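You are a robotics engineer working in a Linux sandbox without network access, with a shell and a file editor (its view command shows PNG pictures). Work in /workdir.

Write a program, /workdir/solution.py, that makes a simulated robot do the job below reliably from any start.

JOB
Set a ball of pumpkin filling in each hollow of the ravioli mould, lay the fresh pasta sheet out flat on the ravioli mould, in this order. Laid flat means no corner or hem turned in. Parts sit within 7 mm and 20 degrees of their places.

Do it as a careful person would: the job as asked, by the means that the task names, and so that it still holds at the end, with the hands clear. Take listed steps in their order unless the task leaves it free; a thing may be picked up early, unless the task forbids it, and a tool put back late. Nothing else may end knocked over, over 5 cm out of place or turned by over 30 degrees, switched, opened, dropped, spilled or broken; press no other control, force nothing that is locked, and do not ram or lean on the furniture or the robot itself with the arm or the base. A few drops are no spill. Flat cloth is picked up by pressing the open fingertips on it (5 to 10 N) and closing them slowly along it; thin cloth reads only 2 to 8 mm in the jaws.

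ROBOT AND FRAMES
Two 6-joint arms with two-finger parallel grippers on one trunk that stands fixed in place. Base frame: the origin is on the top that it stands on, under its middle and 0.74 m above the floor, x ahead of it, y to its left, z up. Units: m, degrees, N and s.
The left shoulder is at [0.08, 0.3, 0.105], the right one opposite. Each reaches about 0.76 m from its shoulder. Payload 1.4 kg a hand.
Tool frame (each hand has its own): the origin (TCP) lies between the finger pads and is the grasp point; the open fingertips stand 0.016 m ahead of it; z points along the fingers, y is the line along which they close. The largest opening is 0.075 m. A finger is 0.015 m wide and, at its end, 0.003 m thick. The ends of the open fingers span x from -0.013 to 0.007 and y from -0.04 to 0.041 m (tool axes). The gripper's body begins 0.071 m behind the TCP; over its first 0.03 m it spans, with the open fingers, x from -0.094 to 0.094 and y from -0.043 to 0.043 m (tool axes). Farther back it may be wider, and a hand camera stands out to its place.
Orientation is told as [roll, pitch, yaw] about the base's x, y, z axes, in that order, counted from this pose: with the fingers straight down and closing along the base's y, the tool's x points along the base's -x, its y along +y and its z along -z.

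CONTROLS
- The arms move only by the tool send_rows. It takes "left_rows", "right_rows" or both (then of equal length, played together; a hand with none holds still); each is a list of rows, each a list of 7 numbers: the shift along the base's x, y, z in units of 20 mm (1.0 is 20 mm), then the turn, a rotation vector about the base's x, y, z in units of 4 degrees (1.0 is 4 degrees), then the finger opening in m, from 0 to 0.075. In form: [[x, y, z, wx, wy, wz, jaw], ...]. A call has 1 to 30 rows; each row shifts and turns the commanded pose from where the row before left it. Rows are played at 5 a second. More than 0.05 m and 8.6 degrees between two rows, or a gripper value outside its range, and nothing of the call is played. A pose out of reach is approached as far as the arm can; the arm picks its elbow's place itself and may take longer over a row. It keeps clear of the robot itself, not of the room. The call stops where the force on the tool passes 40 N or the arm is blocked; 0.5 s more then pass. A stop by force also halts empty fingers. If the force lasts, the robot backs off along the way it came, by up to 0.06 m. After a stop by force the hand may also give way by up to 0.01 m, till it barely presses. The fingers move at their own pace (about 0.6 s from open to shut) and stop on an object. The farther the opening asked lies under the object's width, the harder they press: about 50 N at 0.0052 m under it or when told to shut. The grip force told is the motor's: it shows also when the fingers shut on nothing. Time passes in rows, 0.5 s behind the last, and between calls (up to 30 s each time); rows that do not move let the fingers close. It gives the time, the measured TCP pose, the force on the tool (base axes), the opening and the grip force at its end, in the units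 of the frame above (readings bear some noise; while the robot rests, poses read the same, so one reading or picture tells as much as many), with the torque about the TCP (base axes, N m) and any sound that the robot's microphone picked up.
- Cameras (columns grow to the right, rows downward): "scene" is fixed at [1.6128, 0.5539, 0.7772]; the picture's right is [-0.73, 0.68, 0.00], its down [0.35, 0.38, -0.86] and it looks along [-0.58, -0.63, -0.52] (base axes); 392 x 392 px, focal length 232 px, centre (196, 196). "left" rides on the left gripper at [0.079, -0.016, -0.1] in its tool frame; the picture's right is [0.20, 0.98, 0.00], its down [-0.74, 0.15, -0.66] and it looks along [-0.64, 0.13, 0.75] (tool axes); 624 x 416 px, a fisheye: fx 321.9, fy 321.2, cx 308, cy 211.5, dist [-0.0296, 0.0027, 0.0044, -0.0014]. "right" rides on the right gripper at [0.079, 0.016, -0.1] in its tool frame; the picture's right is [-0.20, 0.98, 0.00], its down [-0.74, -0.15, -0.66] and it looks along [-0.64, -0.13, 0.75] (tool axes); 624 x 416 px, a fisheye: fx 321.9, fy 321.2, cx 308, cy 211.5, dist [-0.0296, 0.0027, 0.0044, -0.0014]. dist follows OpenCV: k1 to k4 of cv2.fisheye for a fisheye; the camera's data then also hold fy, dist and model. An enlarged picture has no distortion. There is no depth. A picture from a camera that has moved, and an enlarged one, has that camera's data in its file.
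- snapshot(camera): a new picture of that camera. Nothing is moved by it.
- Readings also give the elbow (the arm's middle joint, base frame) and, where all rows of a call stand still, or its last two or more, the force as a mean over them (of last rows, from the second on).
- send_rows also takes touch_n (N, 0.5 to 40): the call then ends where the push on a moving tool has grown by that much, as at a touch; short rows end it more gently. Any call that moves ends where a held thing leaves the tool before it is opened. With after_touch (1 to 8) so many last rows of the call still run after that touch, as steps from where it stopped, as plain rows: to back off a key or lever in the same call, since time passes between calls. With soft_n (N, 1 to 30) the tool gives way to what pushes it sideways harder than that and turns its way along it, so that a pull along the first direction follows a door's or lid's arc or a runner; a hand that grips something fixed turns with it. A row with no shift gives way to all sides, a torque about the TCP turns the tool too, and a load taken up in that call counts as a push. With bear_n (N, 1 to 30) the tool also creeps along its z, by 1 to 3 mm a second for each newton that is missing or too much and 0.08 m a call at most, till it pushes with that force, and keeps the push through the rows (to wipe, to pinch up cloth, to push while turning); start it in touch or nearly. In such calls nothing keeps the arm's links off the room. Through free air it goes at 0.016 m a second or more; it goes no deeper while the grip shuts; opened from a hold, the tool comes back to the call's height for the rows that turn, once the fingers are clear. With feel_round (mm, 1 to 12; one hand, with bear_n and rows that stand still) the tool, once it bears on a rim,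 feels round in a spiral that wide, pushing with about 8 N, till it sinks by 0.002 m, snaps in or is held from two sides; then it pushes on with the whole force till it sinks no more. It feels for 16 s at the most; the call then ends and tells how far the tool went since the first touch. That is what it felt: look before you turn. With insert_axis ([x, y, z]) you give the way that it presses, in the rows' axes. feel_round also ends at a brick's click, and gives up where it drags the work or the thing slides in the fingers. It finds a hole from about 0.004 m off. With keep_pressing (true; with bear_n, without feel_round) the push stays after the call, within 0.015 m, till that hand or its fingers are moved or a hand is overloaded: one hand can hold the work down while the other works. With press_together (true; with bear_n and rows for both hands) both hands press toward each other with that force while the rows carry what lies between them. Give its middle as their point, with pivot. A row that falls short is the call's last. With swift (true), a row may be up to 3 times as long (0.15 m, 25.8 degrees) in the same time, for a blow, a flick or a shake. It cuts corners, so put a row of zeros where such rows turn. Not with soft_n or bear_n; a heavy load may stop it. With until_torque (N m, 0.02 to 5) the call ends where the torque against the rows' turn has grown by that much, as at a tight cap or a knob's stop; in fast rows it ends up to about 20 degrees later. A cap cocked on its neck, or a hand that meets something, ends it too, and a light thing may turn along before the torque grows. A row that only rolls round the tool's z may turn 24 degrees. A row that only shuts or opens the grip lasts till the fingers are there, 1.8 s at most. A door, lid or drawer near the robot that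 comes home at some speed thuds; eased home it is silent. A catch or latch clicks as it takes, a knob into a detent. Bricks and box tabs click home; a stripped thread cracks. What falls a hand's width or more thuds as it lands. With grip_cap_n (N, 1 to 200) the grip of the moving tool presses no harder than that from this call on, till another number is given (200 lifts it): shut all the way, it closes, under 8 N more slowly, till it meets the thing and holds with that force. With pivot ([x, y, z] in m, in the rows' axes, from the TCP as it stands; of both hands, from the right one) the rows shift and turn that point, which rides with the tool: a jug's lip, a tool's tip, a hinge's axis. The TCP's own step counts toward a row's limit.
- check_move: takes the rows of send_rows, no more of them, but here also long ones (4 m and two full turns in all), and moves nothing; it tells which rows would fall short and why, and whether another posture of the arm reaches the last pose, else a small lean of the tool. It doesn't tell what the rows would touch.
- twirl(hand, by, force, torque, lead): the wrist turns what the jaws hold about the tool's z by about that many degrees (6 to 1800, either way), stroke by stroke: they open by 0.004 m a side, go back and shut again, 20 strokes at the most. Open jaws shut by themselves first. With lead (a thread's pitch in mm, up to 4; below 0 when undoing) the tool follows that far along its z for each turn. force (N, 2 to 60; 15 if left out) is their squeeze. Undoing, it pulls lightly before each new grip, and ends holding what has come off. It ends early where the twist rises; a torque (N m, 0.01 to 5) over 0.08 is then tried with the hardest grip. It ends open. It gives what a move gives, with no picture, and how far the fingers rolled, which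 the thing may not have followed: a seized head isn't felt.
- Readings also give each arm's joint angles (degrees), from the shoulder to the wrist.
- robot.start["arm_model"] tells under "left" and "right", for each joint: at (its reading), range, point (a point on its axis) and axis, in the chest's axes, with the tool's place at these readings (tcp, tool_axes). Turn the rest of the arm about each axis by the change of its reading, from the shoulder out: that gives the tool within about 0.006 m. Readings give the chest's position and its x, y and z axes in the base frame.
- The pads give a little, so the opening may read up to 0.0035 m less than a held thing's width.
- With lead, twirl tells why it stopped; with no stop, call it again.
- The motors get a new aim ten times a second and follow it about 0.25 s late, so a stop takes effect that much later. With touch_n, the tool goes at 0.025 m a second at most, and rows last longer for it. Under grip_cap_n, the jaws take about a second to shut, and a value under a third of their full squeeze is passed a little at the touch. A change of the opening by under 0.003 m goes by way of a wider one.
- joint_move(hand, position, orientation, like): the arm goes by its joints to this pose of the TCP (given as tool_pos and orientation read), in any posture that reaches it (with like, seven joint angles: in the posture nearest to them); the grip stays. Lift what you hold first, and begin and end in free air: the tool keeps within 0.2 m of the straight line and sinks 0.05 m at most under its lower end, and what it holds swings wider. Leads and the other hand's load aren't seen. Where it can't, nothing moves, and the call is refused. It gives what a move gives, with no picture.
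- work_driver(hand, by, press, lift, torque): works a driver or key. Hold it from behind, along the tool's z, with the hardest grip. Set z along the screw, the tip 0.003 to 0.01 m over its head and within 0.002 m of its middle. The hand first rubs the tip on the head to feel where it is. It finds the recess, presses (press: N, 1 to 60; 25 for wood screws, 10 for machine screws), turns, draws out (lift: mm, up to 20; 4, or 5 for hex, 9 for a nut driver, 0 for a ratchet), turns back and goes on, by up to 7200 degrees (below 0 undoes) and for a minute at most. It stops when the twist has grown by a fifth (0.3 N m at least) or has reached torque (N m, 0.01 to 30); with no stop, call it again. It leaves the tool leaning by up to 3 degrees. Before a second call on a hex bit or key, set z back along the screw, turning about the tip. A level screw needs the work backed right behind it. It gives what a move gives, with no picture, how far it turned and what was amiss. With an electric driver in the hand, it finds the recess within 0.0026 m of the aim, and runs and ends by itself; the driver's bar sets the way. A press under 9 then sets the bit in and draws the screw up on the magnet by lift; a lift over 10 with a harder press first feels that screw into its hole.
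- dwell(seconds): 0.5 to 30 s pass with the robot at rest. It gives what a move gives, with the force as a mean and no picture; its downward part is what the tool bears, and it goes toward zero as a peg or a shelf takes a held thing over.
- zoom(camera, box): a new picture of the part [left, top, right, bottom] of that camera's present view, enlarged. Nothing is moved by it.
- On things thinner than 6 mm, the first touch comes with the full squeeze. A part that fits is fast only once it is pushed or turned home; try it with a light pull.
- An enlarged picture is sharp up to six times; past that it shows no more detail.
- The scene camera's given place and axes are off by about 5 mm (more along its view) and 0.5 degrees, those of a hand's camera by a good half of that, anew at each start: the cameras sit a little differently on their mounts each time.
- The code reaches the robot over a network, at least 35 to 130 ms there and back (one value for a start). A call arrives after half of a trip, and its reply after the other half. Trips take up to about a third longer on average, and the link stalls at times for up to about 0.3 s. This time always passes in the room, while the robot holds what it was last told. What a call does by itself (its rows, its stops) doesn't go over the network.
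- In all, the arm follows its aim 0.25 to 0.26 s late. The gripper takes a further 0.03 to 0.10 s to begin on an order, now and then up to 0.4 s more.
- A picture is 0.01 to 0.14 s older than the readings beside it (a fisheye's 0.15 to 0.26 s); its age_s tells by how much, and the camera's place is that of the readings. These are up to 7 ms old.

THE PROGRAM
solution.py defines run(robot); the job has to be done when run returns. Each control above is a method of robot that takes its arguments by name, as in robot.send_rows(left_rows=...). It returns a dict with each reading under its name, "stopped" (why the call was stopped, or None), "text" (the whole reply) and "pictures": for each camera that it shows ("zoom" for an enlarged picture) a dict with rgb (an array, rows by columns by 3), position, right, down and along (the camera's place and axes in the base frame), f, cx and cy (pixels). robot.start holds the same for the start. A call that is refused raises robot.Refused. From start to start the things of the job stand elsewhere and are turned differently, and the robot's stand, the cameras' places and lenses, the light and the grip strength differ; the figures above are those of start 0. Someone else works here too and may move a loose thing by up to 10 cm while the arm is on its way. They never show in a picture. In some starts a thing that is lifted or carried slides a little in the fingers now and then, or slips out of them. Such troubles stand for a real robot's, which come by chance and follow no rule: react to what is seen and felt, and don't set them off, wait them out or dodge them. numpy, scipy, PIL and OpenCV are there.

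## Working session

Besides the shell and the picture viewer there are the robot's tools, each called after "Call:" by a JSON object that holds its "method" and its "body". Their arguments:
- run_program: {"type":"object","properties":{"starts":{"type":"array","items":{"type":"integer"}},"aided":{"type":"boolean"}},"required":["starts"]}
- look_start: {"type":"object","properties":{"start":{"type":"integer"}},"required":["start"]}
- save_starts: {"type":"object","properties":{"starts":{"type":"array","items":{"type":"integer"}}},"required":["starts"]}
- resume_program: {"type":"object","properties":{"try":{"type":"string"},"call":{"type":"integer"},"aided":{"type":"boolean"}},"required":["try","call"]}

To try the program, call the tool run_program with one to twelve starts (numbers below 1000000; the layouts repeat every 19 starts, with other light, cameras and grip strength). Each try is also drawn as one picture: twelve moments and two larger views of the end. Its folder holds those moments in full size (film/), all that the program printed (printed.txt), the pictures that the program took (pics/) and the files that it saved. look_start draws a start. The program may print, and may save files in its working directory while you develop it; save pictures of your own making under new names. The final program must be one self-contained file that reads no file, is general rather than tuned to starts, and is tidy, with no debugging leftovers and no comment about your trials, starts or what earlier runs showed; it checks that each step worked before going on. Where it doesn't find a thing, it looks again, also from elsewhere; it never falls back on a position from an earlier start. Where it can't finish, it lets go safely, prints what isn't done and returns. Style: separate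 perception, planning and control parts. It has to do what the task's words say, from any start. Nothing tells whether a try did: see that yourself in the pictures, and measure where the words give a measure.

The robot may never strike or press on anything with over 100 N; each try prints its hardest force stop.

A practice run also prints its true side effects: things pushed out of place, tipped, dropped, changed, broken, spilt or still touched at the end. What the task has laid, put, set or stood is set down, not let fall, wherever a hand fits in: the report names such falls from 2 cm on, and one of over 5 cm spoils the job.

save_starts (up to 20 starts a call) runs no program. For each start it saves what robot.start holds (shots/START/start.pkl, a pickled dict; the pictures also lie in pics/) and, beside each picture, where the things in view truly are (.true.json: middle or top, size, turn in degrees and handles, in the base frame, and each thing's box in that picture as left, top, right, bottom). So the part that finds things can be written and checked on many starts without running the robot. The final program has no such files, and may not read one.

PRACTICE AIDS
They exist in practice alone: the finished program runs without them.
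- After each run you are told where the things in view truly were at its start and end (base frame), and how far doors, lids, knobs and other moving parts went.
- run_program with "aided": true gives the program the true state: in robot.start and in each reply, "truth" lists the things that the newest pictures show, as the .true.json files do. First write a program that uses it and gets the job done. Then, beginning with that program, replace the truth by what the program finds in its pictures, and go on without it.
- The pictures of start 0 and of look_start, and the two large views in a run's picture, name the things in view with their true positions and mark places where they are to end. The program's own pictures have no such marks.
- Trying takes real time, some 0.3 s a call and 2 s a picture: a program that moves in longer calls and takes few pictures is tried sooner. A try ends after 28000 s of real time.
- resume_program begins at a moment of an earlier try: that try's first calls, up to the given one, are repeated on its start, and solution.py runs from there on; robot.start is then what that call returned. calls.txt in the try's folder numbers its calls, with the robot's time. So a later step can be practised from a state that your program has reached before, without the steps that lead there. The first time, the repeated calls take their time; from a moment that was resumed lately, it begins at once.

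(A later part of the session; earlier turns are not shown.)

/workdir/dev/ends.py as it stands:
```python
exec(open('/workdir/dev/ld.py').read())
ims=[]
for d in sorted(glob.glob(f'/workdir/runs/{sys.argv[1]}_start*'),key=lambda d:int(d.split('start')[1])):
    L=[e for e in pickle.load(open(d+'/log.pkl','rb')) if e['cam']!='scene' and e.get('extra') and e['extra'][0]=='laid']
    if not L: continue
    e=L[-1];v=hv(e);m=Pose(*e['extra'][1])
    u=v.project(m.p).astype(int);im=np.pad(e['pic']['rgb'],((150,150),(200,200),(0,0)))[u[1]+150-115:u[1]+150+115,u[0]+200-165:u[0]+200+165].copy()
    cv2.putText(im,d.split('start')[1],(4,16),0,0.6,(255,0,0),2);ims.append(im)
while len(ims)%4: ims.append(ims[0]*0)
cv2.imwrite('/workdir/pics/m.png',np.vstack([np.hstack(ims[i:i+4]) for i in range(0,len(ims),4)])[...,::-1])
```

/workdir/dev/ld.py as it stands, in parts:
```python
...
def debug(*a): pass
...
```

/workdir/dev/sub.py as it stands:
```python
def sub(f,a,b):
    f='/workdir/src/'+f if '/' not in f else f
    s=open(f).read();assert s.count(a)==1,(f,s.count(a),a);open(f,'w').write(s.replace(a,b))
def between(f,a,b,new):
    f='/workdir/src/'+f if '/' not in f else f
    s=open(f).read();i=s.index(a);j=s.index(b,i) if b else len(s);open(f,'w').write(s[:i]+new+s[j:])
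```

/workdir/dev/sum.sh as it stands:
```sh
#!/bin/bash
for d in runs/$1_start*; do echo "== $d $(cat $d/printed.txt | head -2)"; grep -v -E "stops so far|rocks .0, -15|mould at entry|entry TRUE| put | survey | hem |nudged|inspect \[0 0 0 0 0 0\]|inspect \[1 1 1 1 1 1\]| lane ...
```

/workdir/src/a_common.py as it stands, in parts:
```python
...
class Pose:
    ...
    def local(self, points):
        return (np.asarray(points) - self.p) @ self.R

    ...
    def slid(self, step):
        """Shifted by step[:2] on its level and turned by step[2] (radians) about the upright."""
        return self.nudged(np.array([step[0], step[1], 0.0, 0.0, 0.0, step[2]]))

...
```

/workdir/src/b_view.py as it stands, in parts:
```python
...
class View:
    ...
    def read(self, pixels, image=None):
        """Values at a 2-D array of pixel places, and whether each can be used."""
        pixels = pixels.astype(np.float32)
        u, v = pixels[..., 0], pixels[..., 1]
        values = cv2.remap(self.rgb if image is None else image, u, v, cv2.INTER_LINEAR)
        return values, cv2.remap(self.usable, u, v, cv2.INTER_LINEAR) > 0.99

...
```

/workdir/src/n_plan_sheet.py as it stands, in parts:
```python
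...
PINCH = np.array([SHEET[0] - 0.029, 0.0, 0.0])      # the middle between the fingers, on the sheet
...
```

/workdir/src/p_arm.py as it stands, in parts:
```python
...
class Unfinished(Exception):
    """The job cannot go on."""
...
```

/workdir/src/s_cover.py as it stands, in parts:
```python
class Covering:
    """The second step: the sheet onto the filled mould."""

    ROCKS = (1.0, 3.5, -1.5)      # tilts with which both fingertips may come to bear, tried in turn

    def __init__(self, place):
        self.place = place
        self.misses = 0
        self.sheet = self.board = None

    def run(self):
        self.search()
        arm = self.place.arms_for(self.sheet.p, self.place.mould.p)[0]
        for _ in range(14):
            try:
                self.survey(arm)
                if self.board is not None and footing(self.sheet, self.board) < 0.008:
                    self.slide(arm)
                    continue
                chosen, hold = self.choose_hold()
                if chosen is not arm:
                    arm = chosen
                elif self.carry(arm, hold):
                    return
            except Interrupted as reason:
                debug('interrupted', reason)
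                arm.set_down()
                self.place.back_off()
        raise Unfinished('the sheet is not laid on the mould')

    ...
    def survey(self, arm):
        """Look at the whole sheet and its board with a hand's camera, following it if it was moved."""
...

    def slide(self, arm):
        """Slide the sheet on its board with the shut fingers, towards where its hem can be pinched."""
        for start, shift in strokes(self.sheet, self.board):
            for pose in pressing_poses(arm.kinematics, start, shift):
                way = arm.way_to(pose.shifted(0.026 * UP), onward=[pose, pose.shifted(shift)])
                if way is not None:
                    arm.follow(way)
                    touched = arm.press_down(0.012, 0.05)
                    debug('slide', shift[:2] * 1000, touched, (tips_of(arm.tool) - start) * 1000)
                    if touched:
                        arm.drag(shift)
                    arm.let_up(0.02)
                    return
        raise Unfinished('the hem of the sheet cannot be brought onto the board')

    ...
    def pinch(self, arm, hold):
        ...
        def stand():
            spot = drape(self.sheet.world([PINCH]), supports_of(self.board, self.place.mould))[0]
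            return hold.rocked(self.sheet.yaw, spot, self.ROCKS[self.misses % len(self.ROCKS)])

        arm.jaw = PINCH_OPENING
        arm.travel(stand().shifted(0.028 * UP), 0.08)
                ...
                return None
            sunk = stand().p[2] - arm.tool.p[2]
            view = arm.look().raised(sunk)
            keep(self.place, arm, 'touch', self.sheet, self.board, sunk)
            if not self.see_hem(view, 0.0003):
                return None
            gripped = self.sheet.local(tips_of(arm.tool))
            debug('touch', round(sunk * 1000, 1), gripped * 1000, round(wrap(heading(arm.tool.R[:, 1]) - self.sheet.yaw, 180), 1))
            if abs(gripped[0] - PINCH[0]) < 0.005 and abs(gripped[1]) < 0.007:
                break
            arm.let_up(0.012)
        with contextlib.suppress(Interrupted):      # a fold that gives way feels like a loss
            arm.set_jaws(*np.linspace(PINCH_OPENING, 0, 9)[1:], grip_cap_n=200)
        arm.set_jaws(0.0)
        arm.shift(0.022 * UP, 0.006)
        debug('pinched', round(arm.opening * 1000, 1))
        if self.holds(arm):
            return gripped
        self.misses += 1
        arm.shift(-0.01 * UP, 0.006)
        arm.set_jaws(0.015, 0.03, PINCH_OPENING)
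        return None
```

Call:
{"method": "run_program", "body": {"starts": [38,39,40,41,42,43,44,45,46,47,48,52]}}

```text
start 38: the program ran to its end; ended at 250 s after 235 calls; force stops 0; side effects: none; picture: runs/047_start38/film.png
truly, at the start (base frame, m): ravioli mould middle [0.407, 0.087, 0.013], turned 40.0 degrees; pumpkin filling ball middle [0.148, -0.201, 0.018], turned 51.0 degrees; pumpkin filling ball middle [0.194, -0.147, 0.018], turned 4.0 degrees; pumpkin filling ball middle [0.243, -0.103, 0.018], turned -117.0 degrees; pumpkin filling ball middle [0.098, -0.145, 0.018], turned -50.0 degrees; pumpkin filling ball middle [0.14, -0.098, 0.018], turned -171.0 degrees; pumpkin filling ball middle [0.189, -0.053, 0.018], turned 43.0 degrees; fresh pasta sheet middle [0.596, 0.286, 0.023], its own corners [[0.577, 0.172, 0.026], [0.704, 0.307, 0.001], [0.618, 0.396, 0.03], [0.488, 0.267, 0.026]], 99% lying open; ravioli mould top [0.407, 0.087, 0.026], turned 40.0 degrees; pasta board middle [0.566, 0.305, 0.014], turned 81.0 degrees; white platter middle [0.169, -0.124, 0.006], turned 46.0 degrees
truly, at the end (base frame, m): ravioli mould middle [0.407, 0.087, 0.013], turned 40.0 degrees; pumpkin filling ball middle [0.474, 0.103, 0.021], turned 106.0 degrees; pumpkin filling ball middle [0.428, 0.064, 0.021], turned 42.0 degrees; pumpkin filling ball middle [0.435, 0.15, 0.021], turned -63.0 degrees; pumpkin filling ball middle [0.34, 0.071, 0.021], turned -132.0 degrees; pumpkin filling ball middle [0.387, 0.111, 0.021], turned 85.0 degrees; fresh pasta sheet middle [0.406, 0.086, 0.032], its own corners [[0.38, -0.025, 0.027], [0.518, 0.104, 0.027], [0.426, 0.194, 0.026], [0.302, 0.068, 0.027]], 98% lying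 open; ravioli mould top [0.407, 0.087, 0.026], turned 40.0 degrees; white platter middle [0.169, -0.124, 0.006], turned 46.0 degrees

start 39: the program ran to its end; ended at 380 s after 313 calls; force stops 0; side effects: none; picture: runs/047_start39/film.png
truly, at the start (base frame, m): ravioli mould middle [0.206, 0.22, 0.013], turned -95.0 degrees; pumpkin filling ball middle [0.104, 0.591, 0.018], turned -90.0 degrees; pumpkin filling ball middle [0.102, 0.52, 0.018], turned -137.0 degrees; pumpkin filling ball middle [0.092, 0.455, 0.018], turned 102.0 degrees; pumpkin filling ball middle [0.178, 0.579, 0.018], turned 169.0 degrees; pumpkin filling ball middle [0.175, 0.516, 0.018], turned 48.0 degrees; pumpkin filling ball middle [0.165, 0.45, 0.018], turned -98.0 degrees; fresh pasta sheet middle [0.131, -0.076, 0.016], its own corners [[0.069, 0.018, 0.001], [0.07, -0.172, 0.001], [0.191, -0.166, 0.029], [0.191, 0.018, 0.032]], 95% lying open; ravioli mould top [0.206, 0.22, 0.026], turned -95.0 degrees; pasta board middle [0.187, -0.112, 0.014], turned -109.0 degrees; white platter middle [0.136, 0.518, 0.006], turned -95.0 degrees
truly, at the end (base frame, m): ravioli mould middle [0.206, 0.22, 0.013], turned -95.0 degrees; fresh pasta sheet middle [0.203, 0.221, 0.032], its own corners [[0.144, 0.314, 0.027], [0.133, 0.132, 0.027], [0.261, 0.128, 0.028], [0.269, 0.303, 0.027]], 97% lying open; ravioli mould top [0.206, 0.22, 0.026], turned -95.0 degrees; white platter middle [0.136, 0.518, 0.006], turned -95.0 degrees; pasta board middle [0.187, -0.112, 0.014], turned -109.0 degrees

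start 40: the program ran to its end; ended at 387 s after 323 calls; force stops 0; side effects: none; picture: runs/047_start40/film.png
truly, at the start (base frame, m): ravioli mould middle [0.4, 0.122, 0.013], turned 49.0 degrees; pumpkin filling ball middle [0.158, -0.207, 0.018], turned 51.0 degrees; pumpkin filling ball middle [0.205, -0.154, 0.018], turned 3.0 degrees; pumpkin filling ball middle [0.254, -0.11, 0.018], turned -117.0 degrees; pumpkin filling ball middle [0.109, -0.151, 0.018], turned -51.0 degrees; pumpkin filling ball middle [0.151, -0.104, 0.018], turned -172.0 degrees; pumpkin filling ball middle [0.201, -0.06, 0.018], turned 42.0 degrees; fresh pasta sheet middle [0.597, 0.287, 0.024], its own corners [[0.573, 0.178, 0.001], [0.707, 0.312, 0.01], [0.617, 0.396, 0.029], [0.487, 0.265, 0.029]], 99% lying open; ravioli mould top [0.4, 0.122, 0.026], turned 49.0 degrees; pasta board middle [0.587, 0.313, 0.014], turned 37.0 degrees; white platter middle [0.18, -0.131, 0.006], turned 45.0 degrees
truly, at the end (base frame, m): ravioli mould middle [0.4, 0.122, 0.013], turned 49.0 degrees; pumpkin filling ball middle [0.467, 0.148, 0.021], turned 105.0 degrees; pumpkin filling ball middle [0.425, 0.101, 0.021], turned 47.0 degrees; pumpkin filling ball middle [0.417, 0.188, 0.021], turned -69.0 degrees; pumpkin filling ball middle [0.377, 0.142, 0.021], turned -121.0 degrees; pumpkin filling ball middle [0.335, 0.094, 0.021], turned 74.0 degrees; fresh pasta sheet middle [0.395, 0.119, 0.032], its own corners [[0.392, 0.009, 0.027], [0.503, 0.152, 0.031], [0.401, 0.228, 0.026], [0.293, 0.088, 0.027]], 98% lying open; ravioli mould top [0.4, 0.122, 0.026], turned 49.0 degrees; white platter middle [0.18, -0.131, 0.006], turned 45.0 degrees

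start 41: the program ran to its end; ended at 310 s after 238 calls; force stops 0; side effects: none; picture: runs/047_start41/film.png
truly, at the start (base frame, m): ravioli mould middle [0.387, 0.072, 0.013], turned 50.0 degrees; pumpkin filling ball middle [0.254, -0.11, 0.018], turned -117.0 degrees; fresh pasta sheet middle [0.597, 0.286, 0.024], its own corners [[0.575, 0.178, 0.001], [0.711, 0.307, 0.023], [0.617, 0.395, 0.029], [0.49, 0.266, 0.015]], 99% lying open; ravioli mould top [0.387, 0.072, 0.026], turned 50.0 degrees; pasta board middle [0.615, 0.325, 0.014], turned 30.0 degrees; white platter middle [0.18, -0.131, 0.006], turned 45.0 degrees
truly, at the end (base frame, m): ravioli mould middle [0.387, 0.072, 0.013], turned 50.0 degrees; pumpkin filling ball middle [0.451, 0.1, 0.021], turned 103.0 degrees; pumpkin filling ball middle [0.411, 0.053, 0.021], turned 38.0 degrees; pumpkin filling ball middle [0.371, 0.005, 0.021], turned -96.0 degrees; pumpkin filling ball middle [0.403, 0.14, 0.021], turned -25.0 degrees; pumpkin filling ball middle [0.364, 0.092, 0.021], turned -129.0 degrees; pumpkin filling ball middle [0.323, 0.046, 0.021], turned 100.0 degrees; fresh pasta sheet middle [0.383, 0.07, 0.032], its own corners [[0.378, -0.043, 0.027], [0.489, 0.108, 0.028], [0.383, 0.18, 0.025], [0.283, 0.029, 0.026]], 99% lying open; ravioli mould top [0.387, 0.072, 0.026], turned 50.0 degrees; white platter middle [0.18, -0.131, 0.006], turned 45.0 degrees

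start 42: the program ran to its end; ended at 322 s after 265 calls; force stops 0; side effects: none; picture: runs/047_start42/film.png
truly, at the start (base frame, m): ravioli mould middle [0.391, 0.091, 0.013], turned 53.0 degrees; pumpkin filling ball middle [0.254, -0.114, 0.018], turned -119.0 degrees; fresh pasta sheet middle [0.597, 0.287, 0.025], its own corners [[0.572, 0.177, 0.009], [0.704, 0.313, 0.001], [0.617, 0.396, 0.029], [0.487, 0.266, 0.029]], 99% lying open; ravioli mould top [0.391, 0.091, 0.026], turned 53.0 degrees; pasta board middle [0.569, 0.286, 0.014], turned 49.0 degrees; white platter middle [0.18, -0.133, 0.006], turned 43.0 degrees
truly, at the end (base frame, m): ravioli mould middle [0.391, 0.091, 0.013], turned 53.0 degrees; pumpkin filling ball middle [0.453, 0.122, 0.021], turned 104.0 degrees; pumpkin filling ball middle [0.379, 0.021, 0.021], turned 32.0 degrees; pumpkin filling ball middle [0.405, 0.158, 0.021], turned -77.0 degrees; pumpkin filling ball middle [0.417, 0.071, 0.021], turned -31.0 degrees; pumpkin filling ball middle [0.33, 0.059, 0.021], turned -138.0 degrees; pumpkin filling ball middle [0.366, 0.11, 0.021], turned 75.0 degrees; fresh pasta sheet middle [0.387, 0.091, 0.032], its own corners [[0.38, -0.021, 0.027], [0.494, 0.126, 0.028], [0.39, 0.2, 0.027], [0.287, 0.059, 0.028]], 98% lying open; ravioli mould top [0.391, 0.091, 0.026], turned 53.0 degrees; white platter middle [0.18, -0.133, 0.006], turned 43.0 degrees

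start 43: the program ran to its end; ended at 274 s after 224 calls; force stops 0; side effects: none; picture: runs/047_start43/film.png
truly, at the start (base frame, m): ravioli mould middle [0.404, 0.093, 0.013], turned 61.0 degrees; pumpkin filling ball middle [0.252, -0.109, 0.018], turned -121.0 degrees; fresh pasta sheet middle [0.598, 0.286, 0.026], its own corners [[0.577, 0.172, 0.026], [0.704, 0.308, 0.001], [0.618, 0.396, 0.029], [0.497, 0.264, 0.001]], 99% lying open; ravioli mould top [0.404, 0.093, 0.026], turned 61.0 degrees; pasta board middle [0.595, 0.302, 0.014], turned 75.0 degrees; white platter middle [0.177, -0.126, 0.006], turned 42.0 degrees
truly, at the end (base frame, m): ravioli mould middle [0.404, 0.093, 0.013], turned 61.0 degrees; pumpkin filling ball middle [0.46, 0.133, 0.021], turned 104.0 degrees; pumpkin filling ball middle [0.402, 0.023, 0.021], turned 35.0 degrees; pumpkin filling ball middle [0.434, 0.077, 0.021], turned -88.0 degrees; pumpkin filling ball middle [0.407, 0.162, 0.021], turned 10.0 degrees; pumpkin filling ball middle [0.348, 0.053, 0.021], turned -139.0 degrees; pumpkin filling ball middle [0.378, 0.108, 0.021], turned 80.0 degrees; fresh pasta sheet middle [0.4, 0.092, 0.032], its own corners [[0.425, -0.017, 0.026], [0.492, 0.156, 0.027], [0.371, 0.196, 0.022], [0.32, 0.032, 0.027]], 96% lying open; ravioli mould top [0.404, 0.093, 0.026], turned 61.0 degrees; white platter middle [0.177, -0.125, 0.006], turned 42.0 degrees

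start 44: the program ran to its end; ended at 412 s after 339 calls; force stops 0; side effects: none; picture: runs/047_start44/film.png
truly, at the start (base frame, m): ravioli mould middle [0.396, 0.1, 0.013], turned 42.0 degrees; pumpkin filling ball middle [0.171, -0.208, 0.018], turned 57.0 degrees; pumpkin filling ball middle [0.21, -0.15, 0.018], turned 10.0 degrees; pumpkin filling ball middle [0.254, -0.1, 0.018], turned -111.0 degrees; pumpkin filling ball middle [0.115, -0.158, 0.018], turned -44.0 degrees; pumpkin filling ball middle [0.151, -0.107, 0.018], turned -165.0 degrees; pumpkin filling ball middle [0.195, -0.056, 0.018], turned 49.0 degrees; fresh pasta sheet middle [0.598, 0.287, 0.024], its own corners [[0.578, 0.18, 0.001], [0.703, 0.309, 0.001], [0.617, 0.396, 0.029], [0.494, 0.266, 0.001]], 98% lying open; ravioli mould top [0.396, 0.1, 0.026], turned 42.0 degrees; pasta board middle [0.615, 0.334, 0.014], turned 76.0 degrees; white platter middle [0.183, -0.129, 0.006], turned 52.0 degrees
truly, at the end (base frame, m): ravioli mould middle [0.395, 0.099, 0.013], turned 42.0 degrees; pumpkin filling ball middle [0.461, 0.118, 0.021], turned 111.0 degrees; pumpkin filling ball middle [0.416, 0.077, 0.021], turned 47.0 degrees; pumpkin filling ball middle [0.372, 0.034, 0.021], turned -2.0 degrees; pumpkin filling ball middle [0.376, 0.122, 0.021], turned -117.0 degrees; pumpkin filling ball middle [0.328, 0.081, 0.021], turned 80.0 degrees; fresh pasta sheet middle [0.398, 0.098, 0.032], its own corners [[0.401, -0.014, 0.017], [0.5, 0.144, 0.023], [0.39, 0.207, 0.02], [0.304, 0.058, 0.027]], 98% lying open; ravioli mould top [0.395, 0.099, 0.026], turned 42.0 degrees; white platter middle [0.183, -0.129, 0.006], turned 52.0 degrees
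Not done: the sheet is not seen to lie flat on the middle of the mould

start 45: the program ran to its end; ended at 275 s after 237 calls; force stops 0; side effects: none; picture: runs/047_start45/film.png
truly, at the start (base frame, m): ravioli mould middle [0.387, 0.077, 0.013], turned 31.0 degrees; pumpkin filling ball middle [0.255, -0.112, 0.018], turned -121.0 degrees; fresh pasta sheet middle [0.597, 0.287, 0.027], its own corners [[0.577, 0.172, 0.029], [0.703, 0.311, 0.001], [0.617, 0.396, 0.029], [0.488, 0.266, 0.019]], 100% lying open; ravioli mould top [0.387, 0.077, 0.026], turned 31.0 degrees; pasta board middle [0.591, 0.29, 0.014], turned 60.0 degrees; white platter middle [0.18, -0.128, 0.006], turned 42.0 degrees
truly, at the end (base frame, m): ravioli mould middle [0.469, 0.065, 0.013], turned 35.0 degrees; pumpkin filling ball middle [0.539, 0.076, 0.021], turned 101.0 degrees; pumpkin filling ball middle [0.487, 0.039, 0.021], turned 41.0 degrees; pumpkin filling ball middle [0.503, 0.126, 0.021], turned -79.0 degrees; pumpkin filling ball middle [0.437, 0.004, 0.021], turned -8.0 degrees; pumpkin filling ball middle [0.453, 0.09, 0.021], turned -129.0 degrees; pumpkin filling ball middle [0.402, 0.054, 0.021], turned 76.0 degrees; fresh pasta sheet middle [0.466, 0.06, 0.033], its own corners [[0.416, -0.036, 0.025], [0.577, 0.055, 0.026], [0.506, 0.161, 0.031], [0.363, 0.055, 0.029]], 95% lying open; ravioli mould top [0.469, 0.065, 0.026], turned 35.0 degrees; white platter middle [0.18, -0.128, 0.006], turned 42.0 degrees

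start 46: the program ran to its end; ended at 259 s after 216 calls; force stops 0; side effects: none; picture: runs/047_start46/film.png
truly, at the start (base frame, m): ravioli mould middle [0.403, 0.08, 0.013], turned 42.0 degrees; pumpkin filling ball middle [0.253, -0.114, 0.018], turned -118.0 degrees; fresh pasta sheet middle [0.596, 0.287, 0.019], its own corners [[0.571, 0.176, 0.001], [0.706, 0.31, 0.001], [0.619, 0.395, 0.029], [0.488, 0.265, 0.029]], 96% lying open; ravioli mould top [0.403, 0.08, 0.026], turned 42.0 degrees; pasta board middle [0.553, 0.316, 0.014], turned 57.0 degrees; white platter middle [0.179, -0.134, 0.006], turned 44.0 degrees
truly, at the end (base frame, m): ravioli mould middle [0.403, 0.08, 0.013], turned 42.0 degrees; fresh pasta sheet middle [0.398, 0.079, 0.032], its own corners [[0.379, -0.031, 0.027], [0.509, 0.101, 0.028], [0.415, 0.187, 0.025], [0.294, 0.057, 0.027]], 98% lying open; ravioli mould top [0.403, 0.08, 0.026], turned 42.0 degrees; white platter middle [0.179, -0.134, 0.006], turned 44.0 degrees

start 47: the program ran to its end; ended at 278 s after 228 calls; force stops 0; side effects: none; picture: runs/047_start47/film.png
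truly, at the start (base frame, m): ravioli mould middle [0.213, 0.207, 0.013], turned -80.0 degrees; pumpkin filling ball middle [0.09, 0.589, 0.018], turned -87.0 degrees; pumpkin filling ball middle [0.092, 0.518, 0.018], turned -134.0 degrees; pumpkin filling ball middle [0.085, 0.453, 0.018], turned 105.0 degrees; pumpkin filling ball middle [0.165, 0.581, 0.018], turned 172.0 degrees; pumpkin filling ball middle [0.165, 0.518, 0.018], turned 51.0 degrees; pumpkin filling ball middle [0.159, 0.452, 0.018], turned -95.0 degrees; fresh pasta sheet middle [0.131, -0.075, 0.023], its own corners [[0.07, 0.02, 0.001], [0.072, -0.17, 0.003], [0.193, -0.166, 0.029], [0.193, 0.018, 0.029]], 99% lying open; ravioli mould top [0.213, 0.207, 0.026], turned -80.0 degrees; pasta board middle [0.162, -0.072, 0.014], turned -94.0 degrees; white platter middle [0.126, 0.518, 0.006], turned -92.0 degrees
truly, at the end (base frame, m): ravioli mould middle [0.213, 0.207, 0.013], turned -80.0 degrees; pumpkin filling ball middle [0.194, 0.142, 0.021], turned 140.0 degrees; pumpkin filling ball middle [0.233, 0.274, 0.021], turned 137.0 degrees; pumpkin filling ball middle [0.183, 0.202, 0.021], turned -13.0 degrees; pumpkin filling ball middle [0.257, 0.152, 0.021], turned 67.0 degrees; pumpkin filling ball middle [0.245, 0.213, 0.021], turned -38.0 degrees; pumpkin filling ball middle [0.171, 0.262, 0.021], turned -103.0 degrees; fresh pasta sheet middle [0.213, 0.205, 0.032], its own corners [[0.137, 0.287, 0.027], [0.165, 0.102, 0.027], [0.291, 0.128, 0.029], [0.257, 0.302, 0.028]], 98% lying open; ravioli mould top [0.213, 0.207, 0.026], turned -80.0 degrees; white platter middle [0.126, 0.518, 0.006], turned -92.0 degrees; gift board middle [0.26, 0.57, -0.241], turned -90.0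 degrees

start 48: the program ran to its end; ended at 321 s after 266 calls; force stops 0; side effects: none; picture: runs/047_start48/film.png
truly, at the start (base frame, m): ravioli mould middle [0.4, 0.097, 0.013], turned 43.0 degrees; pumpkin filling ball middle [0.264, -0.112, 0.018], turned -113.0 degrees; fresh pasta sheet middle [0.597, 0.287, 0.019], its own corners [[0.572, 0.176, 0.001], [0.707, 0.311, 0.001], [0.619, 0.395, 0.029], [0.489, 0.265, 0.029]], 97% lying open; ravioli mould top [0.4, 0.097, 0.026], turned 43.0 degrees; pasta board middle [0.567, 0.333, 0.014], turned 50.0 degrees; white platter middle [0.192, -0.138, 0.006], turned 49.0 degrees
truly, at the end (base frame, m): ravioli mould middle [0.4, 0.098, 0.013], turned 44.0 degrees; pumpkin filling ball middle [0.467, 0.114, 0.021], turned 113.0 degrees; pumpkin filling ball middle [0.422, 0.075, 0.021], turned 44.0 degrees; pumpkin filling ball middle [0.378, 0.033, 0.021], turned -90.0 degrees; pumpkin filling ball middle [0.425, 0.163, 0.021], turned 18.0 degrees; pumpkin filling ball middle [0.382, 0.12, 0.021], turned -125.0 degrees; pumpkin filling ball middle [0.334, 0.078, 0.021], turned 75.0 degrees; fresh pasta sheet middle [0.399, 0.101, 0.032], its own corners [[0.384, -0.01, 0.027], [0.508, 0.129, 0.026], [0.409, 0.21, 0.024], [0.299, 0.077, 0.029]], 96% lying open; ravioli mould top [0.4, 0.098, 0.026], turned 44.0 degrees; white platter middle [0.192, -0.138, 0.006], turned 49.0 degrees

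start 52: the program ran to its end; ended at 337 s after 275 calls; force stops 0; side effects: none; picture: runs/047_start52/film.png
truly, at the start (base frame, m): ravioli mould middle [0.192, 0.179, 0.013], turned -86.0 degrees; pumpkin filling ball middle [0.091, 0.585, 0.018], turned -84.0 degrees; pumpkin filling ball middle [0.096, 0.514, 0.018], turned -132.0 degrees; pumpkin filling ball middle [0.092, 0.448, 0.018], turned 108.0 degrees; pumpkin filling ball middle [0.167, 0.58, 0.018], turned 174.0 degrees; pumpkin filling ball middle [0.169, 0.517, 0.018], turned 53.0 degrees; pumpkin filling ball middle [0.166, 0.45, 0.018], turned -93.0 degrees; fresh pasta sheet middle [0.131, -0.075, 0.018], its own corners [[0.069, 0.02, 0.001], [0.071, -0.17, 0.001], [0.192, -0.166, 0.029], [0.191, 0.014, 0.015]], 97% lying open; ravioli mould top [0.192, 0.179, 0.026], turned -86.0 degrees; pasta board middle [0.187, -0.12, 0.014], turned -88.0 degrees; white platter middle [0.13, 0.515, 0.006], turned -90.0 degrees
truly, at the end (base frame, m): ravioli mould middle [0.192, 0.179, 0.013], turned -86.0 degrees; pumpkin filling ball middle [0.227, 0.119, 0.021], turned 56.0 degrees; pumpkin filling ball middle [0.222, 0.182, 0.021], turned -48.0 degrees; fresh pasta sheet middle [0.191, 0.181, 0.032], its own corners [[0.123, 0.27, 0.027], [0.137, 0.082, 0.027], [0.263, 0.098, 0.027], [0.241, 0.275, 0.027]], 98% lying open; ravioli mould top [0.192, 0.179, 0.026], turned -86.0 degrees; white platter middle [0.13, 0.515, 0.006], turned -90.0 degrees
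```

```bash
cd /workdir; dev/sum.sh 047 130 | grep -v -E "gains|touch|bears|\] slide|view interrupted" ; python3 dev/ends.py 047
```

```text
== runs/047_start38 
[12 13s] take failed left [192.8 -51.5 18. ] pitch 0 49.9
[95 90s] ! ["left hand out of reach, approached as far as the arm can: row 2 (row 2: the arm would meet the robot's body; short by
[95 90s] interrupted out of reach
[194 185s] sheet [598.7 287.6] -136.4 footing 22 
[195 185s] hold left 1 -20 [0, 0, 0, 0, 0, 0, 0]
[220 220s] pinched 2.9
[221 225s] entry 2.9
[222 225s] rocks [0, -11, -28, -28, -28, -24, -12]
[231 242s] laid [-0. 0.4] 6 2 
== runs/047_start39 
[110 102s] mould lost
[113 105s] inspect [0 1 1 1 0 1] [1 1 1 1 1 1] 
[194 207s] sheet [123.9 -90.6] 91.9 footing -51 
[210 232s] sheet [ 159.9 -107.9] 87.7 footing -1 
[225 254s] sheet [ 175.8 -117.8] 86.7 footing 14 
[226 254s] hold left -1 0 [0, 0, 0, 0, 0, 0, 0]
[250 294s] pinched 3.3
[251 300s] entry 3.3
[252 300s] rocks [0, -3, -16, -28, -28, -24, -12]
[261 318s] resync [-0.4 4. -2. ] [ 0.3 0.1 -0.3]
[263 319s] laid [ 2. -6.2] 3 1 
[271 329s] nudge [ 1. 38.3 0. ] [-2. 6.2 0. ] 0 1.0 [-0.6 39.5 2. ] [ 2.7 -1. 20. ]
[278 336s] laid [ 0.9 -3.6] 1 0 
[286 346s] nudge [ 0.4 40.9 0. ] [-0.9 3.6 0. ] 0 3.2 [-1. 41.7 1.9] [ 2.3 -1.6 18.6]
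[293 353s] laid [-0.2 4.5] 2 9 
[301 364s] nudge [ -0.1 -40. 0. ] [ 0.2 -4.5 0. ] 0 0.6 [ -1.7 -39.3 1.7] [ 1.9 -1.4 11.8]
[309 372s] laid [-0.8 2. ] 0 0 
== runs/047_start40 
[154 157s] sheet [599.8 287.8] -133.7 footing 5 
[171 185s] sheet [600.2 295.6] -136.0 footing 15 
[172 185s] hold left 1 -16 [0, 0, 0, 0, 0, 0, 0]
[195 219s] pinched 0.0
[200 224s] sheet [606.4 299.9] -138.7 footing 18 
[201 224s] hold left 1 -16 [0, 0, 0, 0, 0, 0, 0]
[224 254s] pinched 0.0
[229 260s] sheet [619.3 302.2] -141.4 footing 17 
[230 260s] hold left 1 -20 [0, 0, 0, 0, 0, 0, 0]
[236 269s] rehearsal: mould not seen [0.1 0. 0. ]
[242 276s] sheet [618.9 302.6] -141.3 footing 17 
[243 276s] hold left 1 -20 [0, 0, 0, 0, 0, 0, 0]
[266 307s] pinched 1.9
[267 312s] entry 1.9
[278 330s] laid [ 6. -5.5] 9 207 
[285 339s] nudge [-69.5 0. 0. ] [-6. 0. -0.] 0 1.0 [-68.8 0.6 1.6] [ 3.9 -1.6 8.5]
[291 345s] laid [ 0.8 -6.8] 9 77 
[298 355s] nudge [-2.4 37.7 0. ] [4.8 6.3 0. ] -9 1.5 [-2.8 38.4 2.3] [ 3.1 -2.3 9.6]
[305 362s] laid [ 2.2 -5.3] 7 70 
[312 371s] nudge [-1.3 39.2 0. ] [2.7 5. 0. ] -7 3.2 [-1.6 39.8 2.8] [ 3.7 -2.4 8.8]
[319 378s] laid [ 1.6 -1.9] 2 58 
== runs/047_start41 
[12 14s] take failed left [187.9 -68.8 18. ] pitch 0 49.9
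[72 81s] resync [-0.8 5.5 2. ] [0.2 0.1 0.2]
[151 169s] sheet [598.8 288.3] -135.5 footing -14 
[166 197s] sheet [627.3 310.3] -134.8 footing 6 
[182 223s] sheet [626.8 318. ] -138.1 footing 18 
[183 223s] hold left 1 -24 [0, 0, 0, 0, 0, 0, 0]
[185 230s] resync [ 1.3 3.4 -2. ] [ 0.2 0.2 -0.5]
[207 258s] pinched 2.4
[208 264s] entry 2.4
[219 283s] laid [ 2.4 -2.8] 4 41 
[226 294s] nudge [ 1.2 41.7 0. ] [-2.4 2.8 0. ] 0 1.0 [ 2.5 42.6 4.7] [ 3.5 -3.1 9. ]
[234 302s] laid [ 2.4 -0.5] 5 43 
== runs/047_start42 
[90 96s] resync [-2.2 3.5 2.7] [ 0.3 -0.1 0.4]
[152 163s] sheet [597. 289.4] -133.6 footing 34 
[153 163s] hold left 1 -20 [0, 0, 0, 0, 0, 0, 0]
[158 176s] resync [ 0.3 -3.4 2.3] [-0.6 0.2 -1.2]
[178 199s] pinched 0.0
[183 204s] sheet [607. 295.5] -133.3 footing 28 
[184 204s] hold left 1 -20 [0, 0, 0, 0, 0, 0, 0]
[208 237s] pinched 0.0
[213 243s] sheet [616.8 302. ] -133.8 footing 25 
[214 243s] hold left 1 -24 [0, 0, 0, 0, 0, 0, 0]
[237 274s] pinched 2.5
[238 279s] entry 2.5
[248 297s] laid [ 4.5 -3.7] 10 166 
[255 307s] nudge [-1.3 40.8 0. ] [2.6 3.1 0. ] -10 1.0 [-3. 38.5 1.8] [ 4.8 -2.9 9. ]
[261 314s] laid [-0.5 -2.7] 2 25 
== runs/047_start43 
[163 179s] sheet [598.1 289. ] -138.9 footing 4 
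[181 208s] sheet [607.1 285.8] -132.7 footing 13 
[182 208s] hold left 1 -24 [0, 0, 0, 0, 0, 0, 0]
[208 242s] pinched 2.6
[209 247s] entry 2.6
[220 266s] laid [ 1.7 -1.9] 11 111 
== runs/047_start44 Not done: the sheet is not seen to lie flat on the middle of the mould
[11 13s] resync [-4.9 -0.1 0.6] [-0.1 0.1 -0.2]
[22 25s] resync [5.7 0.4 0.5] [0.3 0.1 0. ]
[28 29s] mould lost
[31 32s] inspect [0 0 1 0 0 0] [1 1 1 1 0 1] 
[87 90s] resync [ 2.2 -3.6 -2. ] [-0.6 0.1 0.1]
[99 105s] resync [-0.1 5.5 1.5] [ 0.4 -0. 0.2]
[117 120s] resync [-0.7 -4.7 -1.6] [-0.4 0.3 -0.5]
[152 161s] resync [-3.7 4. 0.6] [0.4 0.5 0.4]
[172 179s] resync [ 3.1 -3.9 -4.1] [-0.3 -0.4 -0.2]
[177 187s] resync [-0.8 2.9 3.9] [0.2 0.3 0.5]
[179 188s] sheet [599.7 286.2] -138.0 footing -21 
[199 220s] sheet [629. 314.] -149.7 footing 1 
[201 229s] resync [-1.7 -2.7 -2.8] [ 0.4 0.1 -0.7]
[221 254s] sheet [640.7 314.3] -143.3 footing 19 
[222 254s] hold left 1 -36 [0, 0, 0, 0, 0, 0, 0]
[224 263s] resync [4.3 2.4 1.3] [0.2 0.4 0. ]
[228 267s] resync [-3.8 -0.3 2.5] [-0.6 -0.1 -0.2]
[232 271s] resync [ 3.9 -1.4 -2.6] [-0.3 -0.4 0.3]
[236 277s] resync [-4.3 1.1 -2.1] [0.5 0.5 0.2]
[266 309s] pinched 2.7
[267 314s] entry 2.7
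[268 314s] mould not seen at entry
[270 323s] resync [2.6 0.3 4.8] [-0.1 0.3 -0.1]
[277 333s] laid [ 2.7 -5.4] 17 455 
[282 342s] nudge [-2. 39.1 0. ] [4.1 4.8 0. ] -10 1.0 [-1.4 38.5 10.3] [ 3.2 -2.9 10.7]
[288 349s] laid [ 2.1 -4.7] 17 445 
[290 353s] resync [-1.1 -3.9 -0.9] [-0.4 -0.6 -0.6]
[296 360s] nudge [-30. 39.8 0. ] [-2.1 4.7 0. ] 0 2.4 [-31.2 36.7 4.4] [ 1.8 -4.8 10.1]
[302 367s] resync [ 0.9 4.4 -1.3] [ 0.4 -0.2 0.1]
[304 368s] laid [-0. -2.9] 15 440 
[311 377s] nudge [-31. 41.6 0. ] [0. 2.9 0. ] 0 4.0 [-31.4 41.2 4.7] [-3.1 0.8 5.5]
[317 384s] resync [ 0.8 -5.2 2.3] [0.2 0.1 0.1]
[319 385s] laid [-4.7 1.6] 12 654 
[326 395s] nudge [ 28.7 -42.9 0. ] [ 4.7 -1.6 0. ] 0 3.0 [ 26.3 -47.2 2.6] [ 1.8 -2.2 12.2]
[333 403s] resync [-0.8 4.9 -2.6] [ 0.1 0.4 -0. ]
[335 404s] laid [ 0.6 -0.2] 13 639 
== runs/047_start45 
[24 27s] mould lost
[30 32s] inspect [0 0 1 0 0 0] [1 1 1 1 0 1] 
[175 183s] inspect [1 1 1 1 0 1] [1 1 1 1 0 1] 
[179 190s] sheet [597.7 285.4] -141.7 footing 17 
[180 190s] hold left 1 -20 [28, 16, 4, 0, 0, 0, 0]
[205 222s] pinched 2.9
[206 228s] resync [-2.8 -0.4 -2.9] [-0.3 0.9 0.1]
[207 229s] entry 2.9
[208 229s] rocks [28, 16, 4, -8, -20, -24, -12]
[217 247s] laid [1.8 6.6] -1 0 
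[225 258s] nudge [ 0.9 -37.9 0. ] [-1.8 -6.6 0. ] 0 1.0 [ -0.7 -38. 4.3] [ 4. -1.2 12.4]
[233 266s] laid [3.1 1.2] -3 0 
== runs/047_start46 
[12 14s] take failed left [182. -88.8 18. ] pitch 0 50.0
[165 178s] resync [-2. 3.6 -0.2] [0.2 0. 0.1]
[169 183s] resync [ 1.3 -3.6 -1.8] [-0.4 0.3 0.2]
[174 191s] sheet [602.2 284.2] -136.5 footing 8 
[175 191s] hold left 1 -20 [0, 0, 0, 0, 0, 0, 0]
[199 226s] pinched 2.2
[200 231s] entry 2.2
[212 250s] laid [ 0.1 -2.4] 5 32 
== runs/047_start47 
[170 168s] inspect [1 1 0 1 1 1] [1 1 0 1 1 1] 
[187 206s] sheet [134.8 -75. ] 90.9 footing 15 
[188 206s] hold left -1 0 [4, 4, 0, 0, 0, 0, 0]
[213 248s] pinched 3.2
[214 253s] entry 3.2
[215 253s] rocks [4, 4, -4, -20, -28, -24, -12]
[224 271s] laid [-1.9 -1. ] 0 0 
== runs/047_start48 
[158 168s] sheet [600.5 283.6] -139.2 footing -3 
[178 201s] sheet [607.8 314.1] -140.1 footing 13 
[179 201s] hold left 1 -24 [0, 0, 0, 0, 0, 0, 0]
[185 211s] rehearsal: mould not seen [0.1 0. 0. ]
[191 218s] sheet [606.2 314.6] -140.1 footing 15 
[192 218s] hold left 1 -28 [0, 0, 0, 0, 0, 0, 0]
[200 231s] resync [-2. -2.5 2.8] [-0.3 0.1 -0. ]
[219 252s] pinched 3.0
[220 257s] resync [ 2.1 2.9 -3. ] [ 0. -0.2 -0.5]
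[221 258s] entry 3.0
[224 267s] resync [-3.6 -1.2 1.4] [-0. 0.5 0.1]
[233 278s] laid [ 6.5 -1.9] 9 110 
[241 288s] nudge [-69. 0. 0.] [-6.5 0. -0. ] 0 1.0 [-70.4 0.6 1.8] [ 2.9 -1.7 8.5]
[248 295s] laid [-2.6 -3. ] 10 90 
[253 303s] nudge [-4.9 41.5 0. ] [9.9 2.3 0. ] -10 -0.6 [-5.7 41.4 10.5] [ 2.2 -3.2 10.8]
[259 311s] resync [ 5.4 -0.7 0.9] [ 0.5 -0.6 0.1]
[261 312s] laid [ 0.1 -2.8] 7 42 
[263 319s] resync [-4.5 1.2 -0.4] [ 0.3 0.2 -0. ]
== runs/047_start52 
[4 6s] resync [ 1.7 -3.5 -1.5] [ 0.1 0.1 -0.2]
[104 94s] mould lost
[107 98s] inspect [0 0 1 1 0 1] [0 1 1 1 1 1] 
[197 202s] inspect [1 1 0 1 1 1] [1 1 0 1 1 1] 
[202 214s] sheet [128.1 -82.9] 94.7 footing -32 
[217 237s] sheet [ 141.4 -126.2] 95.4 footing 6 
[235 263s] sheet [ 150.9 -127.3] 93.0 footing 13 
[236 263s] hold left -1 0 [0, 0, 0, 0, 0, 0, 0]
[261 307s] pinched 3.1
[262 312s] entry 3.1
[263 312s] rocks [0, 0, -8, -20, -28, -24, -12]
[271 329s] laid [ 0. -1.3] 2 0 
```

View /workdir/pics/m.png

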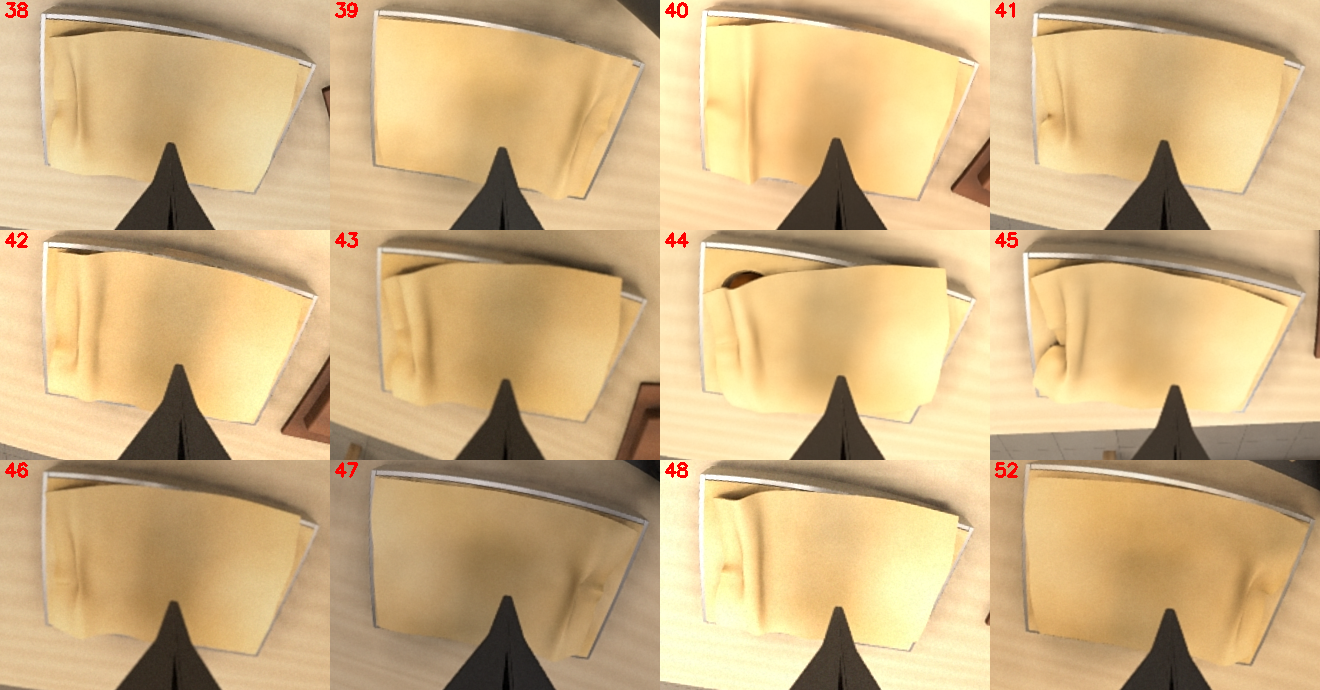

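```bash
cd /workdir; cat dev/xs.py; cat dev/mkxl.py; ls runs/047_start44; grep -h -E "touch|bears" runs/047_start4[0234]/dbg.txt | cut -c1-100
```

```text
def experiment(robot):
    place=Workplace(robot)
    place.search_mould()
    arm=place.arms[0];arm.jaw=FULL_OPENING
    place.survey_mould(arm)
    try: Covering(place).run()
    except (Unfinished, Interrupted) as reason: print('Not done:', reason)
    place.withdraw()
# experiment that starts after the pinch (resume at the 'pinched' call) or at the first 'laid' look of any of the runs: mkxl.py RUNS
exec(open('/workdir/dev/ld.py').read())
import re
k=Kinematics(pickle.load(open('shots/0/start.pkl','rb'))['arm_model']['left'],np.array([0,0,0.105]))
nums=lambda s:[float(x) for x in re.findall(r'-?\d+\.?\d*',s)]
out=[]
for run in sys.argv[1:]:
    L=load(run);d=open(f'runs/{run}/dbg.txt').read()
    e=[e for e in L if e.get('extra') and e['extra'][0]=='reference'][-1]
    err=np.array([e['true'][0]-e['p'],turn_of(e['true'][1]@e['R'].T)])@k.swing(e['p'])
    ln=nums(re.findall(r'lane (.*)',d)[-1]);h=re.findall(r'hold left (-?\d) (-?\d+)',d)[-1];g=nums(re.findall(r'touch (.*)',d)[-1])
    c=int(re.findall(r'\[(\d+) \d+s\] pinched',d)[-1]);p=[x for x in L if x['tag'].startswith(f'c{c} ')][0]['p']
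    l=[x for x in L if x.get('extra') and x['extra'][0]=='laid']
    base=dict(gains=(e['gains'] if 'gains' in e else colour_gains(hv(e))).tolist(),err=err.tolist(),mount=e['mount'].tolist(),seen=[a.tolist() for a in e['extra'][1]],outlook=[a.tolist() for a in e['true']],lane=ln,hold=[int(x) for x in h],g=g[1]/1000)
    out.append(dict(base,p=p.tolist(),stage='pinched'))
    if l: out.append(dict(base,p=l[0]['p'].tolist(),stage='laid'))
    print(run,'pinched at call',c,'laid at',l and l[0]['tag'])
open('dev/xl.py','w').write(f'''_S={out}
def experiment(robot):
    s=min(_S,key=lambda s:np.linalg.norm(np.array(s['p'])-robot.start['left_tool_pos']))
    place=Workplace(robot);place.arms[0].gains=np.array(s['gains']);arm=place.active=place.arms[0];arm.kinematics.error=np.array(s['err']);arm.mount_errors=[np.array(s['mount'])]*15;arm.pose_errors=[arm.kinematics.error]*2
    seen=place.mould=Pose(*map(np.array,s['seen']));outlook=Pose(*map(np.array,s['outlook']));ln=s['lane'];arm.jaw=0.0
    c=Covering(place);hold=Hold(arm.kinematics,*s['hold'],ln[4]);now=mould=Pose(np.array(ln[:3])/1000,about_z(ln[3]))
    try:
        if s['stage']=='pinched':
            arm._sent=arm._read.shifted(0.005*UP)
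            now=c.lay(arm,hold,mould,np.array([s['g']-PINCH[0],0,0]))
        else: arm._sent=arm._read
        c.centre(arm, hold, now, *(now.carrying(mould, pose) for pose in (outlook, seen)))
    except (Unfinished, Interrupted) as reason: print('Not done:', reason)
''')
calls.txt
dbg.txt
film
film.png
log.pkl
pics
printed.txt
solution.py
[164 174s] bears 7.2 9.3
[191 208s] bears 6.6 10.4
[192 208s] touch -3.7 [61.8  0.8 13.1] -2.0
[220 247s] bears 7.2 11.2
[221 247s] touch -4.7 [67.1  0.7 14.1] -0.4
[262 300s] bears 7.3 9.2
[263 300s] touch -4.0 [65.9  2.2 13.4] 0.2
[285 339s] bears 3.0 9.4
[298 355s] bears 3.9 10.3
[312 371s] bears 4.9 9.1
[174 192s] bears 7.5 9.4
[175 192s] touch -2.5 [67.3 -1.4 11.9] -1.1
[204 231s] bears 7.5 12.2
[205 231s] touch -3.1 [67.1 -1.  12.5] -1.1
[233 267s] bears 6.7 9.7
[234 267s] touch -3.2 [67.3 -1.9 12.6] -0.3
[255 307s] bears 5.1 7.8
[175 198s] bears 7.5 7.5
[204 235s] bears 7.9 9.9
[205 235s] touch 0.7 [65.   0.6  8.7] 1.1
[193 209s] bears 6.6 3.7
[215 243s] bears 7.0 9.8
[249 289s] bears 7.2 7.5
[250 289s] touch 1.9 [60.4 -8.5  7.6] 3.2
[262 302s] bears 6.6 8.6
[263 302s] touch 1.7 [65.9 -1.4  7.8] -0.8
[282 342s] bears 4.2 9.8
[296 360s] bears 6.7 9.9
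[311 377s] bears 5.7 5.0
[326 395s] bears 3.7 10.4
```

```bash
cd /workdir; for f in $(grep -l "pinched 0\.[0-9]" runs/0[23]*/dbg.txt); do echo $f $(grep -o "ROCKS = ([^)]*)" $(dirname $f)/solution.py | tail -1); grep -E "\] (sheet \[|pinched|hold)" $f | cut -c1-62 | grep -B2 -A3 "pinched 0\.[0-9]" | sed 's/^\[[^]]*\]//' | tr '\n' '|' | cut -c1-420; echo; done; grep -h "pinched" runs/03[0-9]*/dbg.txt runs/040*/dbg.txt | awk '{print $4}' | tr '\n' ' '
```

```text
runs/021_start5/dbg.txt
 sheet [646.9 278.9] -151.5 footing 22 TRUE [647,286| hold left 1 -32 [0, 0, 0, 0, 0, 0]| pinched 0.0| sheet [638.7 274.7] -151.1 footing 7 TRUE [635,275,| sheet [646.3 280.2] -155.2 footing 13 TRUE [643,280| hold left 1 -32 [0, 0, 0, 0, 0, 0]|

runs/021_start6/dbg.txt
 sheet [645.8 331.3] -138.3 footing 15 TRUE [645,334| hold left 1 -28 [0, 0, 0, 0, 0, 0]| pinched 0.0| sheet [639.1 324.9] -137.4 footing 8 TRUE [638,325,| sheet [648.8 329.2] -141.6 footing 13 TRUE [647,332| hold left 1 -32 [0, 0, 0, 0, 0, 0]|

3.0 2.9 2.1 2.7 3.1 2.5 2.6 3.2 2.3 2.9 2.3 3.1 2.5 2.7 3.2 2.7 3.2 2.3 3.1 2.4 2.7 2.6 2.4 3.1 0.0 0.0 1.6 3.2 
```

```bash
cd /workdir; python3 - <<'EOF'
exec(open('dev/sub.py').read())
sub('s_cover.py','''    ROCKS = (1.0, 3.5, -1.5)      # tilts with which both fingertips may come to bear, tried in turn

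''','')
sub('s_cover.py','''        self.misses = 0
''','''        self.rock = 0.5            # the tilt with which both fingertips are thought to bear on the sheet
        self.missed = []           # where the sheet lay before each pinch that took no hold
''')
sub('s_cover.py','''                self.survey(arm)
                if self.board''','''                self.survey(arm)
                self.learn_tilt()
                if self.board''')
sub('s_cover.py','''    def slide(self, arm):''','''    def learn_tilt(self):
        """After a pinch that took no hold: a finger that bore alone has drawn the sheet its way, so ease that one."""
        if self.missed and self.missed[-1] is not None:
            self.rock += np.copysign(2.5 * 0.8 ** (len(self.missed) - 1), self.missed[-1].local(self.sheet.p)[0])
            self.missed[-1] = None
            debug('rock', self.rock)

    def slide(self, arm):''')
sub('s_cover.py','''self.ROCKS[self.misses % len(self.ROCKS)])

''','''self.rock)

        surveyed = self.sheet
''')
sub('s_cover.py','''        self.misses += 1
''','''        self.missed.append(surveyed)
''')
EOF
cat > dev/xq.py <<'EOF'
_D=0.0;_A=0.0
_P0=PINCH.copy()
_pinch=Covering.pinch;_lay=Covering.lay
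def _p(self,arm,hold):
    PINCH[1]=_D
    try: return _pinch(self,arm,hold)
    finally: PINCH[1]=0
def _l(self,arm,hold,mould,offset):
    _lay(self,arm,hold,mould.slid([0,0,np.radians(_A)]),offset+[0,_D-0.00045*_A,0]);return mould
Covering.pinch=_p;Covering.lay=_l
def centring_stroke(*a): raise Unfinished('enough')
EOF
python3 - <<'EOF'
exec(open('/workdir/dev/sub.py').read())
sub('s_cover.py','abs(gripped[1]) < 0.007','abs(gripped[1] - PINCH[1]) < 0.007')
EOF
sed -i 's/^_D=.*/_D=0.012;_A=0.0/' dev/xq.py; dev/build.sh "dev/xs.py dev/xq.py"
```

```text
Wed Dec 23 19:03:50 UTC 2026
```

Call:
{"method": "resume_program", "body": {"try": "047_start44", "call": 221, "aided": true}}

```text
start 44: the program ran to its end; ended at 347 s after 62 calls; force stops 0; side effects: none; picture: runs/048_start44/film.png
truly, at the start (base frame, m): ravioli mould middle [0.396, 0.1, 0.013], turned 42.0 degrees; pumpkin filling ball middle [0.171, -0.208, 0.018], turned 57.0 degrees; pumpkin filling ball middle [0.21, -0.15, 0.018], turned 10.0 degrees; pumpkin filling ball middle [0.254, -0.1, 0.018], turned -111.0 degrees; pumpkin filling ball middle [0.115, -0.158, 0.018], turned -44.0 degrees; pumpkin filling ball middle [0.151, -0.107, 0.018], turned -165.0 degrees; pumpkin filling ball middle [0.195, -0.056, 0.018], turned 49.0 degrees; fresh pasta sheet middle [0.598, 0.287, 0.024], its own corners [[0.578, 0.18, 0.001], [0.703, 0.309, 0.001], [0.617, 0.396, 0.029], [0.494, 0.266, 0.001]], 98% lying open; ravioli mould top [0.396, 0.1, 0.026], turned 42.0 degrees; pasta board middle [0.615, 0.334, 0.014], turned 76.0 degrees; white platter middle [0.183, -0.129, 0.006], turned 52.0 degrees
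truly, at the end (base frame, m): ravioli mould middle [0.395, 0.099, 0.013], turned 42.0 degrees; fresh pasta sheet middle [0.392, 0.094, 0.033], its own corners [[0.378, -0.015, 0.026], [0.502, 0.12, 0.028], [0.405, 0.203, 0.026], [0.289, 0.062, 0.024]], 98% lying open; ravioli mould top [0.395, 0.099, 0.026], turned 42.0 degrees; white platter middle [0.183, -0.129, 0.006], turned 52.0 degrees
Not done: enough
```

```bash
cd /workdir; dev/sum.sh 048 200 | grep -v resync
```

```text
== runs/048_start44 Not done: enough
[7 263s] gains [103.7 100. 99.6]
[11 275s] sheet [640.2 312.6] -143.5 footing 19 TRUE [637,313,24] -139.0 h
[12 275s] hold left 1 -36 [0, 0, 0, 0, 0, 0, 0]
[37 308s] bears 7.6 7.8
[38 308s] touch 1.6 [65.3 15.4 8. ] 0.8
[41 315s] pinched 2.9
[44 321s] mould not seen at entry
[55 339s] laid [5.5 0.2] 6 77 TRUE [6,2,7] [[89,73,0],[-94,56,2],[-77,-71,0],[104,-43,-2]] 0.98 top 0.045
```

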